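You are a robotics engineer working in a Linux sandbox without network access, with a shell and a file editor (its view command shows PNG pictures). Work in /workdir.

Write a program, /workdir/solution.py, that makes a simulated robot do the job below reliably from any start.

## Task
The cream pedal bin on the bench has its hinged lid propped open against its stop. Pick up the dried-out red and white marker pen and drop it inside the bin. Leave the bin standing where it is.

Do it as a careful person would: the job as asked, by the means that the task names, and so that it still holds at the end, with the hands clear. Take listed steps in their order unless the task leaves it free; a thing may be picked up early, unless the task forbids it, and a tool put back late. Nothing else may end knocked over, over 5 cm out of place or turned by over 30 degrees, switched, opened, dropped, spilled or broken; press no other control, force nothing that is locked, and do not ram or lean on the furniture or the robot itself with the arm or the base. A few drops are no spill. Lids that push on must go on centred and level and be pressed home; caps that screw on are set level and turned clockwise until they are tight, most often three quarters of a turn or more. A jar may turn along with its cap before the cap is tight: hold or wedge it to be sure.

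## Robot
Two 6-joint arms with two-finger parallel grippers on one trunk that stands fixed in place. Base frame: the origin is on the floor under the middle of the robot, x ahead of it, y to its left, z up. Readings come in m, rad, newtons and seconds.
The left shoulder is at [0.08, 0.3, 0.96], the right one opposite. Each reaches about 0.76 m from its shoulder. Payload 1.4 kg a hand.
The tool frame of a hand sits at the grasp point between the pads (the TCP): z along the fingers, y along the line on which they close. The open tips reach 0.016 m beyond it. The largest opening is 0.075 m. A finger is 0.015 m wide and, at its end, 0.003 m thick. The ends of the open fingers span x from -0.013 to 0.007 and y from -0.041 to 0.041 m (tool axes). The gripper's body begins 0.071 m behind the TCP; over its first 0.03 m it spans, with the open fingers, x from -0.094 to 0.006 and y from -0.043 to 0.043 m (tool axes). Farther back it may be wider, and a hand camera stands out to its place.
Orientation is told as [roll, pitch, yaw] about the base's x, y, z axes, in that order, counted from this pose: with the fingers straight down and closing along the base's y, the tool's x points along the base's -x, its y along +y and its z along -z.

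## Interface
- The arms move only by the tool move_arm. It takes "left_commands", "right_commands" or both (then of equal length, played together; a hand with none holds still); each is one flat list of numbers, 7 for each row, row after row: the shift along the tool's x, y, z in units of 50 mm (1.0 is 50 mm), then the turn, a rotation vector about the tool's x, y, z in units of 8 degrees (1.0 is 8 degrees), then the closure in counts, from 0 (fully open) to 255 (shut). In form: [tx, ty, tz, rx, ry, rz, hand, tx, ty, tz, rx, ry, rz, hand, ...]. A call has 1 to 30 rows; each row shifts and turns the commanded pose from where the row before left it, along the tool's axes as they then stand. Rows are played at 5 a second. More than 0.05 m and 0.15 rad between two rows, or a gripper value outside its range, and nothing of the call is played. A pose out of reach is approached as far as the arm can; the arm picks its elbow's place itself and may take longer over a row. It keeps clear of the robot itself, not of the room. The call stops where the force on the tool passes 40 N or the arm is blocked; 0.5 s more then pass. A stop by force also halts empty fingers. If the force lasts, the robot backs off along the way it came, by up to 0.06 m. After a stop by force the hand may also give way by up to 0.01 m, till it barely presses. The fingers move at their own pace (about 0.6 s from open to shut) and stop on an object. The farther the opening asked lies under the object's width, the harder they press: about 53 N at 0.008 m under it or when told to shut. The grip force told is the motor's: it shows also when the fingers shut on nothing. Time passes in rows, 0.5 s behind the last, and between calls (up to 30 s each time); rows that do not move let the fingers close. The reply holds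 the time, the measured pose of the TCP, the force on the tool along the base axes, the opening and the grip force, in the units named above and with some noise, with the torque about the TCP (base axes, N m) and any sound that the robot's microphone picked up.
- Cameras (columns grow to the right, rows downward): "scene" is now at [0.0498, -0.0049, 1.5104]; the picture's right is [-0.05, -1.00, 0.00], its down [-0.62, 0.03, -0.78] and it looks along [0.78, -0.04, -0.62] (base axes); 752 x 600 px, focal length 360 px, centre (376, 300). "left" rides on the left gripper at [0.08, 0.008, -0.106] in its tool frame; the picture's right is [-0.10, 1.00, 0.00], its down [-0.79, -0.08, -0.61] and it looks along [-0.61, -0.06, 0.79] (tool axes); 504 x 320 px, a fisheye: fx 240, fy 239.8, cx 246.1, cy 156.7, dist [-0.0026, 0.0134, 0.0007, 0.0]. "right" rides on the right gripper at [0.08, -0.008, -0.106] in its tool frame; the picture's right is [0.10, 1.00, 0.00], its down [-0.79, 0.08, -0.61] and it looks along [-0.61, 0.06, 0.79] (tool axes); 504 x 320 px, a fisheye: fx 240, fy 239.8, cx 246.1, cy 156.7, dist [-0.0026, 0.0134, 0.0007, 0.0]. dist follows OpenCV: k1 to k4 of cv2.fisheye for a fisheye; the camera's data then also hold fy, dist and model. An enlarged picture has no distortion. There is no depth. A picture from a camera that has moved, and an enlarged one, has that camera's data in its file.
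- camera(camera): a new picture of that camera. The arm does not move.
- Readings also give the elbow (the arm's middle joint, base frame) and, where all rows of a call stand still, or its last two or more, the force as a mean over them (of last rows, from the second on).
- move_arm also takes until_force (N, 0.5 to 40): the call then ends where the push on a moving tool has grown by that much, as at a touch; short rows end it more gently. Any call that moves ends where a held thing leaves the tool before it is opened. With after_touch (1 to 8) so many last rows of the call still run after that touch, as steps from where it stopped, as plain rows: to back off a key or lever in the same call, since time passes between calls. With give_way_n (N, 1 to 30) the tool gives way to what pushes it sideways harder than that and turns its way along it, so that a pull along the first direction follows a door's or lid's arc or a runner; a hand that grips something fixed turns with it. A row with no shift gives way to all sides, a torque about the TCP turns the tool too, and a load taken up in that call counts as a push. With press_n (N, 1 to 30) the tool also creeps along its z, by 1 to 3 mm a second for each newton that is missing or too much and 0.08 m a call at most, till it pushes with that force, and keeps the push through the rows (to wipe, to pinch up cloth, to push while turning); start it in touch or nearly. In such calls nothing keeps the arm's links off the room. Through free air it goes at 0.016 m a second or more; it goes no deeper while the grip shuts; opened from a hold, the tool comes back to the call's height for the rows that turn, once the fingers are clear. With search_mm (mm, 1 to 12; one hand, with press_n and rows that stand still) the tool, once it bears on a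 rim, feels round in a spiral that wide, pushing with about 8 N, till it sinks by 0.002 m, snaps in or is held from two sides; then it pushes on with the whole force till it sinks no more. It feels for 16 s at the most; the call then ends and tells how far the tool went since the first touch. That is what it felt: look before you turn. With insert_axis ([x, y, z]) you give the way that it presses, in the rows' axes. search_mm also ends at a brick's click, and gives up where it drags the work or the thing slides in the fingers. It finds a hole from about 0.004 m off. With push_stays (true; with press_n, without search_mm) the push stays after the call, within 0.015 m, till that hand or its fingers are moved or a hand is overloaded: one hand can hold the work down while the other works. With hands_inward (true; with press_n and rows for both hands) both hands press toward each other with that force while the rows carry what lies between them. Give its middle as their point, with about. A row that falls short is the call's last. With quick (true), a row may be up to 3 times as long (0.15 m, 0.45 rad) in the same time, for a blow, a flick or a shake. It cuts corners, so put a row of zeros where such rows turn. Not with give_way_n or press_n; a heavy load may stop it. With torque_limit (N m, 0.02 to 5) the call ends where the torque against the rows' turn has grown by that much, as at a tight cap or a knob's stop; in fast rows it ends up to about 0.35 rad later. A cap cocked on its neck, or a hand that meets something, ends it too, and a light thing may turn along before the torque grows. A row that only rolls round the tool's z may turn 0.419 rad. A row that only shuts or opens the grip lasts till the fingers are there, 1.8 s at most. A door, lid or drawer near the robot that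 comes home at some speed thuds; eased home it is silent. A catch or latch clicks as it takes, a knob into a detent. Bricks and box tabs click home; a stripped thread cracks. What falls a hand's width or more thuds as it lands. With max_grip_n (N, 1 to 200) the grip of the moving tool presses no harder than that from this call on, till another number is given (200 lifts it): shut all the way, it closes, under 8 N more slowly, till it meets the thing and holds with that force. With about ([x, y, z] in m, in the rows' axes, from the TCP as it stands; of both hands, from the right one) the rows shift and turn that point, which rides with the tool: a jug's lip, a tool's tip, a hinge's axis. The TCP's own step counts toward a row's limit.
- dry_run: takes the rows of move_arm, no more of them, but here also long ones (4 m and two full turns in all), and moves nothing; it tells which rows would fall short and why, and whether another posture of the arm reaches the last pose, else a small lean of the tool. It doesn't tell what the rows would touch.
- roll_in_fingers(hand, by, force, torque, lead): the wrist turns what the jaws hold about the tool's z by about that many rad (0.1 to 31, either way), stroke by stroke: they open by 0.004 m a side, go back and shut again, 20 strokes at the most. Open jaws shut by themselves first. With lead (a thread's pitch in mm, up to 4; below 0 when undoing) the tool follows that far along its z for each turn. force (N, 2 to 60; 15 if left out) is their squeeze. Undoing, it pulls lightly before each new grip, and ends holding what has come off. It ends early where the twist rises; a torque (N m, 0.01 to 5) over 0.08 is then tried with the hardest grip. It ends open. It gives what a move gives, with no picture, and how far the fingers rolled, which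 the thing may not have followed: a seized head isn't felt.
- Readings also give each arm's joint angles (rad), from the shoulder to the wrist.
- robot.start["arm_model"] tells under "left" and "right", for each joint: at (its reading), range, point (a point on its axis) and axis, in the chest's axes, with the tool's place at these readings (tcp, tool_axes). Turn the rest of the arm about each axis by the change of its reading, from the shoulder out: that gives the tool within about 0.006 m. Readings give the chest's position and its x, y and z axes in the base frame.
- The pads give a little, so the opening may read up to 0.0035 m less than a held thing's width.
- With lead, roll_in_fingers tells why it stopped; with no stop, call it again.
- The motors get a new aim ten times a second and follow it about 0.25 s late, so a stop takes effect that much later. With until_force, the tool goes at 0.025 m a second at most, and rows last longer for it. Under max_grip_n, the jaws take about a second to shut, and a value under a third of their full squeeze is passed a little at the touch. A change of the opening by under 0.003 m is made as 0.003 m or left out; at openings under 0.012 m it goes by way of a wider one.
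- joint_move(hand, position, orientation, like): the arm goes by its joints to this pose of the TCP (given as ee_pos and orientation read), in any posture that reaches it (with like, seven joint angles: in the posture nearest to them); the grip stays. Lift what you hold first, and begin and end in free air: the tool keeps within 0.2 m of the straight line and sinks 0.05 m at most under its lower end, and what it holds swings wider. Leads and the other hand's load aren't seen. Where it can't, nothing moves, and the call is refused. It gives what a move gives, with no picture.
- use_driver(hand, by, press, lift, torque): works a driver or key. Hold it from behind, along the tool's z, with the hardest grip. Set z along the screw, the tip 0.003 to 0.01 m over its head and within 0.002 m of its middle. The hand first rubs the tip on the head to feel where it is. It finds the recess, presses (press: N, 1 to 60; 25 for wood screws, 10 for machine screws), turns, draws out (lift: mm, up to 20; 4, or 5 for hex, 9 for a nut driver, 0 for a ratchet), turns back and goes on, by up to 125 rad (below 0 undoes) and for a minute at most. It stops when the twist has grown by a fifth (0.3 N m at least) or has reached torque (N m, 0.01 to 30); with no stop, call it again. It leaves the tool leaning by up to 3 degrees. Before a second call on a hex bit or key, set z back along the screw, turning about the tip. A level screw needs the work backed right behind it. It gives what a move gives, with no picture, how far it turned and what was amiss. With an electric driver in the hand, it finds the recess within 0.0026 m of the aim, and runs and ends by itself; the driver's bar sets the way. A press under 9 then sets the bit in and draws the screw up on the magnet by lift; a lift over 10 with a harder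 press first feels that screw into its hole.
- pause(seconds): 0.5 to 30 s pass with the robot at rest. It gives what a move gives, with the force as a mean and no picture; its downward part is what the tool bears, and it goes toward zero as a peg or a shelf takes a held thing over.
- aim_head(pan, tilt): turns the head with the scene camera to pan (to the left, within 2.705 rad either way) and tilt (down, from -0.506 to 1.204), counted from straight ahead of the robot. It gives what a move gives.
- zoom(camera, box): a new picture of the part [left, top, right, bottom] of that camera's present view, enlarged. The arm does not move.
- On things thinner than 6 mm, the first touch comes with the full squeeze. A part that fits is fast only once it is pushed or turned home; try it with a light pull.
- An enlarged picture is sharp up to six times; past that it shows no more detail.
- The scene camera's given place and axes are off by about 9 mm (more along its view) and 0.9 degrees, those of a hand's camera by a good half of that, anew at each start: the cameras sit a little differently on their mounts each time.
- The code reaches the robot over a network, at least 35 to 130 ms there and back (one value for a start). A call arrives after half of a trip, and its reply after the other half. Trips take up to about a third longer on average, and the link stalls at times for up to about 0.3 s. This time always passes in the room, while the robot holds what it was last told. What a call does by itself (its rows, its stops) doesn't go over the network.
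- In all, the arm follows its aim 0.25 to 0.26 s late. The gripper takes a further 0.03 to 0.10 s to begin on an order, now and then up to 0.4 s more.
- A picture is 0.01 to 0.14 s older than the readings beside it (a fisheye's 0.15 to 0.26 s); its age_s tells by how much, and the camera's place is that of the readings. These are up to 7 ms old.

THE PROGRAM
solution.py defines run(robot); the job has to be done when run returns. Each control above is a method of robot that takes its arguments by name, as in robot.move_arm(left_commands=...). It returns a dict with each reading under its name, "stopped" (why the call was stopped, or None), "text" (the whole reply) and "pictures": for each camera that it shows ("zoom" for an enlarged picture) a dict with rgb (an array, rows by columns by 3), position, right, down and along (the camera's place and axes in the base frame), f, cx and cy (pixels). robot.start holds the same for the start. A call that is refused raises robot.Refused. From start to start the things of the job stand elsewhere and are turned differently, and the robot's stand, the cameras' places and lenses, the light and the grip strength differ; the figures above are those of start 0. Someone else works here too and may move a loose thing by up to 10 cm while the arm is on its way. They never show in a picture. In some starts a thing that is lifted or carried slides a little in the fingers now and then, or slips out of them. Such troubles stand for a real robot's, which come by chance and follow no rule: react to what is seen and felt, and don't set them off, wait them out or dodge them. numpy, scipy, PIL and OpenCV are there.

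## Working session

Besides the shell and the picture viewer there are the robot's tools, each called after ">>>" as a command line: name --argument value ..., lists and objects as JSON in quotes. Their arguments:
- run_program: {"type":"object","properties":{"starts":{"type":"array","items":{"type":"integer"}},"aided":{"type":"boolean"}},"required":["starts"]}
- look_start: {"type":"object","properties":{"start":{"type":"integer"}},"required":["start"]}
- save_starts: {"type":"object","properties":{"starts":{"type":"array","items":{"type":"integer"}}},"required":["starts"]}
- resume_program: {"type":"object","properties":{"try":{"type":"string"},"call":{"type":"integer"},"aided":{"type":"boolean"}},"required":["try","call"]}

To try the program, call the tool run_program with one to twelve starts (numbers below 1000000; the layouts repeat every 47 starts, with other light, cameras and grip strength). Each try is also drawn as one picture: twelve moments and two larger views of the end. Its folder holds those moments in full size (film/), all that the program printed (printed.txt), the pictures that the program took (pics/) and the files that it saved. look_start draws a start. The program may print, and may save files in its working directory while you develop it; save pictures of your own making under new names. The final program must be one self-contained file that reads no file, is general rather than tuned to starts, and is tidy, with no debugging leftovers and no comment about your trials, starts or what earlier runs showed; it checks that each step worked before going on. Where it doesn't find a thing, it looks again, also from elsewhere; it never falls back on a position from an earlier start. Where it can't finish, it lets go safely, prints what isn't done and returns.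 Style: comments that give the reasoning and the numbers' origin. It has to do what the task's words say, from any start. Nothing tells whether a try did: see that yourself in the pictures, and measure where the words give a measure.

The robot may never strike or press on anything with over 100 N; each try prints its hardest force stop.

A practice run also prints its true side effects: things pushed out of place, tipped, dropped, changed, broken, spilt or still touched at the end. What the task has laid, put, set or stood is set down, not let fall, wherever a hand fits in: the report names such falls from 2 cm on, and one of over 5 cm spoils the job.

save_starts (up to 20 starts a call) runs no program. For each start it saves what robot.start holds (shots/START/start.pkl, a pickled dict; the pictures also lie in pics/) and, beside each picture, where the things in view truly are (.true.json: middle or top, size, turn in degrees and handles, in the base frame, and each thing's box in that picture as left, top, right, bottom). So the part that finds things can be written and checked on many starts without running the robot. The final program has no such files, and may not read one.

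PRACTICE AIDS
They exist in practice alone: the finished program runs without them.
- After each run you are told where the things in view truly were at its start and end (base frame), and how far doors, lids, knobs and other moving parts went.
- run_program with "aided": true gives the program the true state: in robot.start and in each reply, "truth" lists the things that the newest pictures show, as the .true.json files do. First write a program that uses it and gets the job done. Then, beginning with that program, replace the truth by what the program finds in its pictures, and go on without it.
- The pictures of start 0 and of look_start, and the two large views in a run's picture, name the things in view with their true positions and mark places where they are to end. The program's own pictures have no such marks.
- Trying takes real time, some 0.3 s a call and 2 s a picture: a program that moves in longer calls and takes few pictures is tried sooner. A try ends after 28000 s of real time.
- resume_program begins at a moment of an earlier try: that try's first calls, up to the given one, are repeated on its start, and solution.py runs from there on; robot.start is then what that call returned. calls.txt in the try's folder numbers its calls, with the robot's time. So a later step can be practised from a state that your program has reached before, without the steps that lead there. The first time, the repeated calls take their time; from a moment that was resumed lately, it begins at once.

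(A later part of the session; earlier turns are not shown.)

```bash
cd /workdir && sed -n 420,560p dev/core.py
```

```text
            turns = Rotation.from_matrix(np.swapaxes(axes[:-1], 1, 2) @ axes[1:]).magnitude()
            count = int(np.ceil(20 * max(norm(np.diff(tcp, axis=0)).max() / step, turns.max() / 0.13, 0.01)))
            poses += zip(*self.forward(np.linspace(here, there, count + 1)[1:])[:2])
            here = there
        self.play(poses + [poses[-1]] * 2)

    def shift(self, by, step=0.02):
        tcp, axes = self.aim
        count = max(1, int(np.ceil(norm(by) / step)))
        self.play([(tcp + by * min(k / count, 1), axes) for k in range(1, count + 3)])

    def let_go(self):
        self.opening = RELEASE_OPENING
        self.play([self.aim] * 6)

    def realign(self):
        if self.adrift:
            tcp, axes = self.aim
            orientation = Rotation.from_matrix(axes * [-1, 1, -1]).as_euler("xyz")
            self.reply = self.robot.joint_move(hand=self.side, position=tcp.tolist(), orientation=orientation.tolist(),
                                               like=self.read("joint angles").tolist())
            DBG.note('realign', (self.pose()[0] - tcp) * 1e3, self.reply['stopped'])
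            self.adrift = False

    def holds_pen(self):
        return self.opening == 0 and 0.011 < self.read("grip_width") < 0.024


# ---------------------------------------------------------------- planning

def pen_balls(held):
    middle, axis = held
    return chain(middle - (PEN_HALF - 0.006) * axis, middle + (PEN_HALF - 0.006) * axis, 0.01, 7)


def route(arm, room, goal, in_tool, carrying=False):
    start = arm.inverse(*arm.aim)
    spread = np.array([0.2, 0.25, 0.35, 0.35, 0.2, 0.5])
    random = np.random.default_rng(0)
    parts = np.linspace(0, 1, 13)[1:, None, None]
    via = (start + goal) / 2
    for scale in (1, 0.5, 0.25):
        noise = (goal - start) * random.uniform(-0.5, 0.5, (150, 6)) + spread * random.normal(size=(150, 6))
        vias = np.clip(np.vstack([via, via + scale * noise]), arm.LOW, arm.HIGH)
        paths = np.concatenate([start + (vias - start) * parts, vias + (goal - vias) * parts]).reshape(-1, 6)
        balls = arm.balls(paths, in_tool)
        gap = np.minimum(room.clearance(balls), (balls[..., 2] - balls[..., 3]).min(-1) - BENCH_Z).reshape(24, -1)
        tcp = arm.forward(paths)[0].reshape(24, -1, 3)
        cost = (0.05 * (norm(vias - start) + norm(goal - vias)) + 0.5 * norm(np.diff(tcp, axis=0)).sum(0)
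                + 400 * np.sum(np.maximum(0.045 - gap, 0) ** 2, 0))
        if carrying:
            cost += 10 * np.mean(np.maximum(room.edge + 0.12 - tcp[..., 0], 0), 0)
        best = cost.argmin()
        via = vias[best]
    if gap[:, best].min() < 0.025: DBG.note('route', 'gap', gap[:, best].min(), 'ends', gap[0, best], gap[-1, best], 'cost', cost[best])
    if gap[:, best].min() < min(0.005, gap[0, best], gap[-1, best]):
        raise Setback("no free way for the arm")
    return [via, goal]


HOVER = 0.075


def plan_grasp(arm, room, pen, tried, like=None):
    middle, axis = pen
    yaw = np.arctan2(axis[1], axis[0])
    flip, along, pitch, lean, skew = grid([0, np.pi], [-0.045, -0.03, -0.015, 0], np.radians(np.arange(-50, 41, 5)),
                                          np.radians(np.arange(-36, 37, 3)), np.radians(np.arange(-40, 41, 10)))
    axes = turn("ZXY", yaw + flip + skew, lean, np.pi - pitch)
    grip = middle + along[:, None] * heading(yaw + flip)
    depth = (PEN_RADIUS - (PEN_RADIUS + 0.003) * np.abs(axes[:, 2, 1]) - 0.01 * np.abs(axes[:, 2, 0])) / -axes[:, 2, 2]
    tcp = grip + (depth - TIP)[:, None] * axes[..., 2]
    q, q_hover = arm.inverse(tcp, axes), arm.inverse(tcp - HOVER * axes[..., 2], axes)
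    cost = ((lean / 0.25) ** 2 + (pitch / 0.6) ** 2 + (skew / 0.25) ** 2 + (along / 0.03 + 1) ** 2 + (along < -0.04)
            + 2 * np.maximum(0.75 - q[:, 2], 0) + 0.1 * q[:, 5] ** 2)
    for before in tried:
        cost += 3 * np.maximum(1 - norm(q - before) / 0.4, 0)
    if like is not None:
        cost += 2 * norm(q - like)
    fit = np.flatnonzero(arm.allows(q) & arm.allows(q_hover))
    if not len(fit):
        raise Setback("the pen is out of reach")
    fit = fit[np.argsort(cost[fit])[:8000]]
    hand = hand_balls(GRASP_OPENING)
    balls = arm.balls(q[fit], hand)
    gap = np.min([room.clearance(balls), room.clearance(arm.balls((q[fit] + q_hover[fit]) / 2, hand)),
                  room.clearance(arm.balls(q_hover[fit], hand)) - (0.01 if like is None else 0)], 0)
    behind = np.r_[hand[:, 2] < -0.05, np.ones(balls.shape[1] - len(hand), bool)]
    gap = np.minimum(gap, (balls[:, behind, 2] - balls[:, behind, 3]).min(1) - BENCH_Z + 0.01)
    total = cost[fit] + (np.maximum(0.04 - gap, 0) / 0.012) ** 2 + 1000 * (gap < 0)
    k = total.argmin()
    best = fit[k]
    if like is not None or gap[k] < 0.02: DBG.note('grasp', arm.side, 'along', along[best], 'p/l/s', np.degrees([pitch[best], lean[best], skew[best]]), 'gap', gap[k].round(3), 'cost', total[k].round(1))
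    if gap[k] < 0:
        raise Setback("there is no room for the hand at the pen")
    aligned = axes[best].T @ heading(yaw + skew[best])
    held = axes[best].T @ (grip[best] - tcp[best]) + along[best] * aligned * np.sign(aligned[0]), aligned
    return dict(q=q[best], hover=q_hover[best], tcp=tcp[best], axes=axes[best], held=held, cost=total[k], gap=gap[k], how=(along[best], *np.degrees([pitch[best], lean[best], skew[best]])))


def plan_crossing(arm, room, held, headroom):
    toward = room.bin + room.offset - arm.base
    azimuth = np.arctan2(toward[1], toward[0])
    ends = held[0] + np.outer([-PEN_HALF, PEN_HALF], held[1])
    for pitch in np.radians(np.arange(0, 41, 2.5)):
        axes = turn("ZY", azimuth, np.pi / 2 - pitch)
        tcp = room.bin + room.offset - (0.195 + axes @ HAND_CAMERA @ heading(azimuth)) * heading(azimuth)
        tcp[2] = RIM_Z + headroom + max(-(ends @ axes[2]).min(), 0.035)
        over = arm.inverse(tcp, axes)
        if arm.allows(over):
            return over + [arm.outward * 0.22 / norm((tcp - arm.base)[:2]), 0, 0, 0, 0, 0], over
    raise Setback("the bin is out of reach")


def plan_drop(arm, room, held, leeway):
    axis_of_bin = room.bin + room.offset
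    toward = axis_of_bin - arm.base
    azimuth = np.arctan2(toward[1], toward[0])
    short, height, pitch, roll = grid(np.arange(0.03, 0.101, 0.005), np.arange(0.03, 0.101, 0.005),
                                      np.radians(np.arange(-10, 31, 2.5)), np.radians([-20, 0, 20]))
    axes = turn("ZYZ", azimuth, np.pi / 2 - pitch, roll)
    tcp = axis_of_bin - short[:, None] * heading(azimuth) + (RIM_Z + height[:, None]) * UP
    q = arm.inverse(tcp, axes)
    fit = arm.allows(q)
    if not fit.any():
        raise Setback("the bin is out of reach")
    q, tcp, axes, roll = q[fit], tcp[fit], axes[fit], roll[fit]
    load, start = np.vstack([hand_balls(RELEASE_OPENING), pen_balls(held)]), arm.inverse(*arm.aim)
    gap = np.min([room.clearance(arm.balls(start + part * (q - start), load), hollow=True) for part in (0.5, 0.75, 1)], 0)
    middle, axis = tcp + axes @ held[0], axes @ held[1]
    lower = middle - PEN_HALF * np.sign(axis[:, 2:]) * axis
    margin = MOUTH_RADIUS - np.maximum(*(norm((p - axis_of_bin)[:, :2]) for p in (middle, lower)))
    above = middle[:, 2] - axis_of_bin[2] - RIM_Z
    cost = ((np.maximum(0.06 - margin, 0) / 0.015) ** 2 + (np.maximum(leeway - gap, 0) / 0.008) ** 2
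            + (roll / 0.6) ** 2 + (above / 0.1) ** 2 + (np.maximum(above - 0.09, 0) / 0.01) ** 2)
    k = cost.argmin()
    DBG.note('drop D', norm(toward[:2]).round(3), 'margin', margin[k].round(3), 'gap', gap[k].round(3), 'above', above[k].round(3), 'roll/pitch', np.degrees([roll[k], np.arcsin(axes[k, 2, 2])]))
    if margin[k] < PEN_RADIUS + 0.005 or gap[k] < 0.005:
        raise Setback("the pen cannot be brought well over the bin's mouth")
    return dict(q=q[k], tcp=tcp[k], axes=axes[k])
```

```bash
cd /workdir && cat dev/dbg.py dev/main.py dev/exp.py dev/hands.py; ls runs
```

```text
import pickle
class Dbg:
    def __init__(s): s.log=[]; s.quiet=False; s.moves=False; s.truth={}
    def note(s,*a):
        if not s.quiet: print(*[np.round(x,4) if isinstance(x,(float,np.ndarray,np.floating)) else x for x in a])
    def move(s,arm):
        r=arm.reply; p,R=arm.pose()
        extra=[l for l in r['text'].split('\n') if not l.startswith(('left','right','chest','head','time'))]
        if extra and not r['stopped']: s.note('  ',r['time'],extra)
        if s.moves or r['stopped']: s.note('  t',r['time'],'pos',p,'err',((p-arm.aim[0])*1e3).round(1),Rotation.from_matrix(R@arm.aim[1].T).as_rotvec(degrees=True).round(1),'F',arm.read('contact_force'),'w',arm.read('grip_width'),r['stopped'] or '',extra or '')
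    def wrap(s,robot):
        class W:
            start=robot.start; Refused=robot.Refused
            def __getattr__(w,name):
                def f(**k):
                    r=getattr(robot,name)(**k); s.log.append((name,k,r)); return r
                return f
        s.log.append(('start',{},robot.start))
        return W()
    def true(s,name):
        for t in s.log[-1][2].get('truth',[]) if not isinstance(s.log[-1][2].get('truth'),dict) else s.log[-1][2]['truth'].get('things',[]):
            if t['name']==name: return t
    def err(s,name,p):
        t=s.true(name); return t and ((p-t['centre'])[:2]*1e3).round(0)
    def held(s,job,held,seen):
        f=lambda h:h and ((h[0]*1e3).round(0),round(float(np.degrees(np.arctan2(h[1][2],h[1][0])))))
        p,R=job.arm.pose(); t=s.true('marker pen'); h=seen or held
        s.note('  held',*f(held),'->',seen and (seen[0][0]*1e3).round(0),'w',job.arm.read('grip_width'),'true-read',t and ((t['centre']-p-R@h[0])*1e3).round(0))
    def drop(s,job,drop,held,o):
        if not s.log[0][2].get('truth'): return
        job.arm.look(); t=s.true('marker pen'); b=s.true('pedal bin') or next(x for x in s.log[0][2]['truth'] if x['name']=='pedal bin')
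        if b and t:
            p,R=job.arm.pose(); az=np.arctan2(*(o-job.arm.base)[1::-1])
            plan=p+R@held[0]-o; true=t['centre']-np.r_[b['centre'][:2],0]; Z=turn('ZY',-az,0)
            s.note('  DROP true r,z',norm(true[:2]).round(3),true[2],'true-est',(Z@(true-plan)*1e3).round(0),'rest',(Z@(p-drop['tcp'])*1e3).round(0))
    def save(s): pickle.dump(s.log,open('log.pkl','wb'))
DBG=Dbg()
np.set_printoptions(precision=4,suppress=True,linewidth=200)


# ---------------------------------------------------------------- the job

PARKED = np.array([0.8, 0.2, 1.5, 1.15, 0.0, 0.0])
ATTEMPTS = 8
HEADROOMS = (0.065, 0.045, 0.025, 0.005)


class Job:
    def __init__(self, robot):
        self.robot = robot
        self.left, self.right = Arm(robot, "left"), Arm(robot, "right")
        self.arm = self.left
        self.untouched = {self.left, self.right}
        self.scene = self.room = self.grasp = self.way_out = None
        self.tried = []
        self.over_bin = self.landed = False

    def scene_view(self):
        return View(self.robot.camera(camera="scene")["pictures"]["scene"])

    def park(self, arm):
        parked = PARKED * [arm.outward, 1, 1, 1, 1, 1]
        if arm in self.untouched:
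            self.untouched.remove(arm)
            arm.shift(0.09 * UP)
        if self.room is None:
            arm.follow([parked])
        elif norm(arm.inverse(*arm.aim) - parked) > 0.01:
            arm.follow(route(arm, self.room, parked, hand_balls(arm.opening)))
        arm.realign()

    def withdraw(self):
        arm = self.arm
        if arm.opening < RELEASE_OPENING and not arm.holds_pen():
            arm.let_go()
        self.back_out()
        if arm.holds_pen():
            load = np.vstack([hand_balls(0.02), pen_balls(self.grasp["held"])])
            arm.follow(route(arm, self.room, self.grasp["hover"], load, carrying=True))
            self.way_out = self.grasp["hover"]
            arm.shift(self.grasp["tcp"] - 0.005 * UP - arm.aim[0], step=0.006)
            arm.let_go()
            self.over_bin = False
            self.back_out()
        self.park(arm)

    def back_out(self):
        goal, self.way_out = self.way_out, None
        if goal is not None:
            self.arm.follow([goal], step=0.015)

    def locate_bin(self):
        pan, tilt = self.robot.start["head pan, tilt"]
        for glance in (None, 0.0, 0.4, -0.4):
            if glance is not None:
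                self.park(self.right)
                self.robot.aim_head(pan=pan + glance, tilt=tilt)
            view = self.scene_view()
            found = find_bin(view)
            if found is not None:
                return view, *found
        raise Setback("the bin was not found")

    def survey(self):
        view, middle, error = self.locate_bin()
        self.scene = view.nudged(error)
        pen = pen_from_scene(self.scene)
        for side in (0.25, -0.25):
            if pen is None:
                size = np.array(view.grey.shape[::-1])
                corner = np.clip(view.project(middle + [0, side, BENCH_Z]) - size / 5, 0, size * 3 / 5)
                box = np.r_[corner, corner + size * 2 / 5].round().astype(int).tolist()
                pen = pen_from_scene(View(self.robot.zoom(camera="scene", box=box)["pictures"]["zoom"]).nudged(error))
        pen and DBG.note('survey', DBG.err('pedal bin', middle), 'pen', pen[0][:2], DBG.err('marker pen', pen[0]))
        self.room = Room(self.scene, middle, pen)
        return pen

    def search(self):
        for arm in (self.left, self.right):
            if arm in self.untouched:
                self.park(arm)
                pen = self.survey()
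                if pen is not None:
                    return pen
            self.arm = arm
            for aside, facing in ((0.3, 0.0), (0.4, -0.7), (0.45, 0.5)):
                tcp = np.array([self.room.edge, self.room.bin[1] + aside * arm.outward, BENCH_Z + 0.17])
                lookout = arm.inverse(tcp, turn("ZY", facing * arm.outward, np.pi - 0.3))
                DBG.note('lookout', lookout, arm.allows(lookout))
                if arm.allows(lookout):
                    arm.opening = MAX_OPENING
                    arm.follow(route(arm, self.room, lookout, hand_balls(MAX_OPENING)))
                    pen = pen_from_hand(arm.look(), arm.pose()[0])
                    if pen is not None:
                        self.room = Room(self.scene, self.room.bin, pen)
                        return pen
            self.park(arm)
        return None

    def sight(self, pen, tolerance):
        seen = pen_from_hand(self.arm.look(), self.arm.pose()[0])
        if seen is None or norm(seen[0] - pen[0]) > tolerance or seen[1] @ pen[1] < 0.96:
            DBG.note('  sight', len(DBG.log) - 1, seen and seen[0][:2], 'moved', DBG.err('marker pen', pen[0]))
            raise Setback("the pen is no longer where it was seen")
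        return seen

    def feel_for_bench(self, expected):
        arm = self.arm
        for n in range(4):
            before = arm.pose()[0][2]
            arm.shift(-0.005 * UP)
            if before - 0.002 < arm.pose()[0][2] > arm.aim[0][2] + 0.009:
                break
        DBG.note('  bench', n, ((arm.pose()[0][2] - expected) * 1e3).round(1), 'pressed', ((arm.pose()[0] - arm.aim[0]) * 1e3).round(0), 'F', arm.read('contact_force')[2])
        if arm.pose()[0][2] > expected + 0.014:
            raise Setback("a fingertip came down on something")

    def pick(self, pen):
        room = self.room
        arm = self.left if pen[0][1] > room.bin[1] else self.right
        if arm is not self.arm:
            self.park(self.arm)
            self.park(arm)
            self.arm = arm
        grasp = plan_grasp(arm, room, pen, self.tried)
        arm.opening = GRASP_OPENING
        arm.follow(route(arm, room, grasp["hover"], hand_balls(MAX_OPENING)))
        self.tried.append(grasp["q"])
        seen = self.sight(pen, 0.04)
        room.offset = (seen[0] - pen[0]) * [1, 1, 0]
        self.grasp = grasp = plan_grasp(arm, room, seen, self.tried[:-1], like=grasp["q"])
        self.way_out = grasp["hover"]
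        arm.follow([grasp["hover"], arm.inverse(grasp["tcp"] - 0.035 * grasp["axes"][:, 2], grasp["axes"])], step=0.015)
        grasp["tcp"] = grasp["tcp"] + self.sight(seen, 0.015)[0] - seen[0]
        sink = abs(grasp["axes"][2, 1]) * (GRASP_OPENING / 2 - PEN_RADIUS)
        arm.shift(grasp["tcp"] + (sink - 0.005) * UP - arm.aim[0], step=0.008)
        self.feel_for_bench(grasp["tcp"][2] + sink)
        tcp, axes = arm.aim
        arm.play([(tcp - sink * min(k / 4, 1) * UP, axes) for k in range(1, 9)],
                 openings=[0.043, 0.035, 0.026, 0.018, 0, 0, 0, 0])
        self.check_grip()
        self.back_out()
        self.check_grip()

    def check_grip(self):
        if not self.arm.holds_pen():
            raise Setback("the pen is not in the fingers")

    def deliver(self):
        arm, room, held = self.arm, self.room, self.grasp["held"]
        beside, _ = plan_crossing(arm, room, held, HEADROOMS[0])
        arm.follow(route(arm, room, beside, np.vstack([hand_balls(0.02), pen_balls(held)]), carrying=True))
        self.check_grip()
        seen = pen_in_fingers(arm.look(), *arm.pose(), held)
        DBG.held(self, held, seen)
        held = seen or held
        found = find_bin(self.scene_view())
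        if found is not None and norm(found[0] - room.bin) > 0.02:
            DBG.note('  bin again', found and ((found[0] - room.bin) * 1e3).round(0)[:2])
            room.bin = found[0]
        beside, over = plan_crossing(arm, room, held, HEADROOMS[0])
        self.over_bin = True
        arm.follow([beside, over], step=0.02)
        self.way_out = over
        leeway = 0.045
        for headroom in HEADROOMS[1:]:
            arm.follow([plan_crossing(arm, room, held, headroom)[1]], step=0.01)
            view = arm.look()
            held = pen_in_fingers(view, *arm.pose(), held) or held
            rim = rim_from_hand(view, room.bin + room.offset)
            DBG.note('  rim', len(DBG.log) - 1, None if rim is None else ((rim - room.bin - room.offset) * 1e3).round(0))
            if rim is not None and norm(rim - room.bin - room.offset) < 0.07:
                room, leeway = room.shifted(rim - room.bin), 0.032
                break
        drop = plan_drop(arm, room, held, leeway)
        arm.follow([drop["q"]], step=0.01)
        self.check_grip()
        DBG.drop(self, drop, held, room.bin + room.offset)
        arm.let_go()
        self.landed = "thud" in str(arm.reply.get("heard"))

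    def run(self):
        for attempt in range(ATTEMPTS + 1):
            try:
                self.withdraw()
                pen = self.survey()
                if pen is None and not self.landed:
                    pen = self.search()
                if pen is None:
                    return self.over_bin
                self.over_bin = self.landed = False
                if attempt < ATTEMPTS:
                    self.pick(pen)
                    self.deliver()
            except (Setback, self.robot.Refused) as why:
                print(f"Starting afresh: {why}.")
        return False


def run(robot):
    robot = DBG.wrap(robot)
    try:
        print("The pen is in the bin." if Job(robot).run() else "Not done: the pen is not in the bin.")
    finally:
        DBG.save()
import sys
s=open('dev/core.py').read()+open('dev/dbg.py').read()+f'''
def run(robot):
    robot=DBG.wrap(robot); arm=Arm(robot,'left') if 'left_ee_pos' in robot.start else None
    if arm is None:
        r=robot.pause(seconds=0.5)
        class R: start=r
        arm=Arm(R,'left'); arm.robot=robot
    arm.opening=0
    b=np.array([0.519,0.023,0]); d=b-arm.base; az=np.arctan2(d[1],d[0])
    axes=turn("ZYZ",az,np.pi/2-np.radians({sys.argv[3]}),np.radians({sys.argv[2]}))
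    p=b+(RIM_Z+{sys.argv[1]})*UP-0.035*heading(az)
    print(arm.inverse(p,axes))
    arm.follow([arm.inverse(p+0.04*UP-0.03*heading(az),axes),arm.inverse(p,axes)])
    arm.look(); print(DBG.true('marker pen')['centre'], arm.pose()[0])
    arm.set_opening(0.05,10); print(arm.reply['text'][-30:])
    arm.shift(0.03*UP-0.08*heading(az))
'''
open('solution.py','w').write(s)
import sys,pickle,cv2,numpy as np
ims=[]
for a in sys.argv[1:]:
    d,*sel=a.split(':'); sel=[int(x) for x in sel[0].split(',')] if sel else None
    for i,(n,k,r) in enumerate(pickle.load(open('runs/'+d.replace('runs/','')+'/log.pkl','rb'))):
        if n=='camera' and k['camera']!='scene' and (sel is None or i in sel):
            im=r['pictures'][k['camera']]['rgb'][:,:,::-1].copy(); cv2.putText(im,d[-14:]+' '+str(i),(5,310),0,0.5,(0,255,0),1); ims.append(im)
while len(ims)%3: ims.append(ims[0]*0)
cv2.imwrite('dev/o.png',np.vstack([np.hstack(ims[k:k+3]) for k in range(0,len(ims),3)]))
003_start31
004_start31
005_start31
005_start4
006_start31
006_start4
007_start31
007_start4
008_start0
008_start31
008_start4
009_start0
009_start4
010_start1
010_start142
010_start189
010_start48
010_start95
011_start95
012_start95
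013_start95
014_start95
015_start10
015_start27
015_start31
015_start35
016_start18
016_start25
016_start27
016_start32
016_start5
016_start7
017_start2
017_start25
017_start3
017_start31
017_start6
017_start7
017_start8
```

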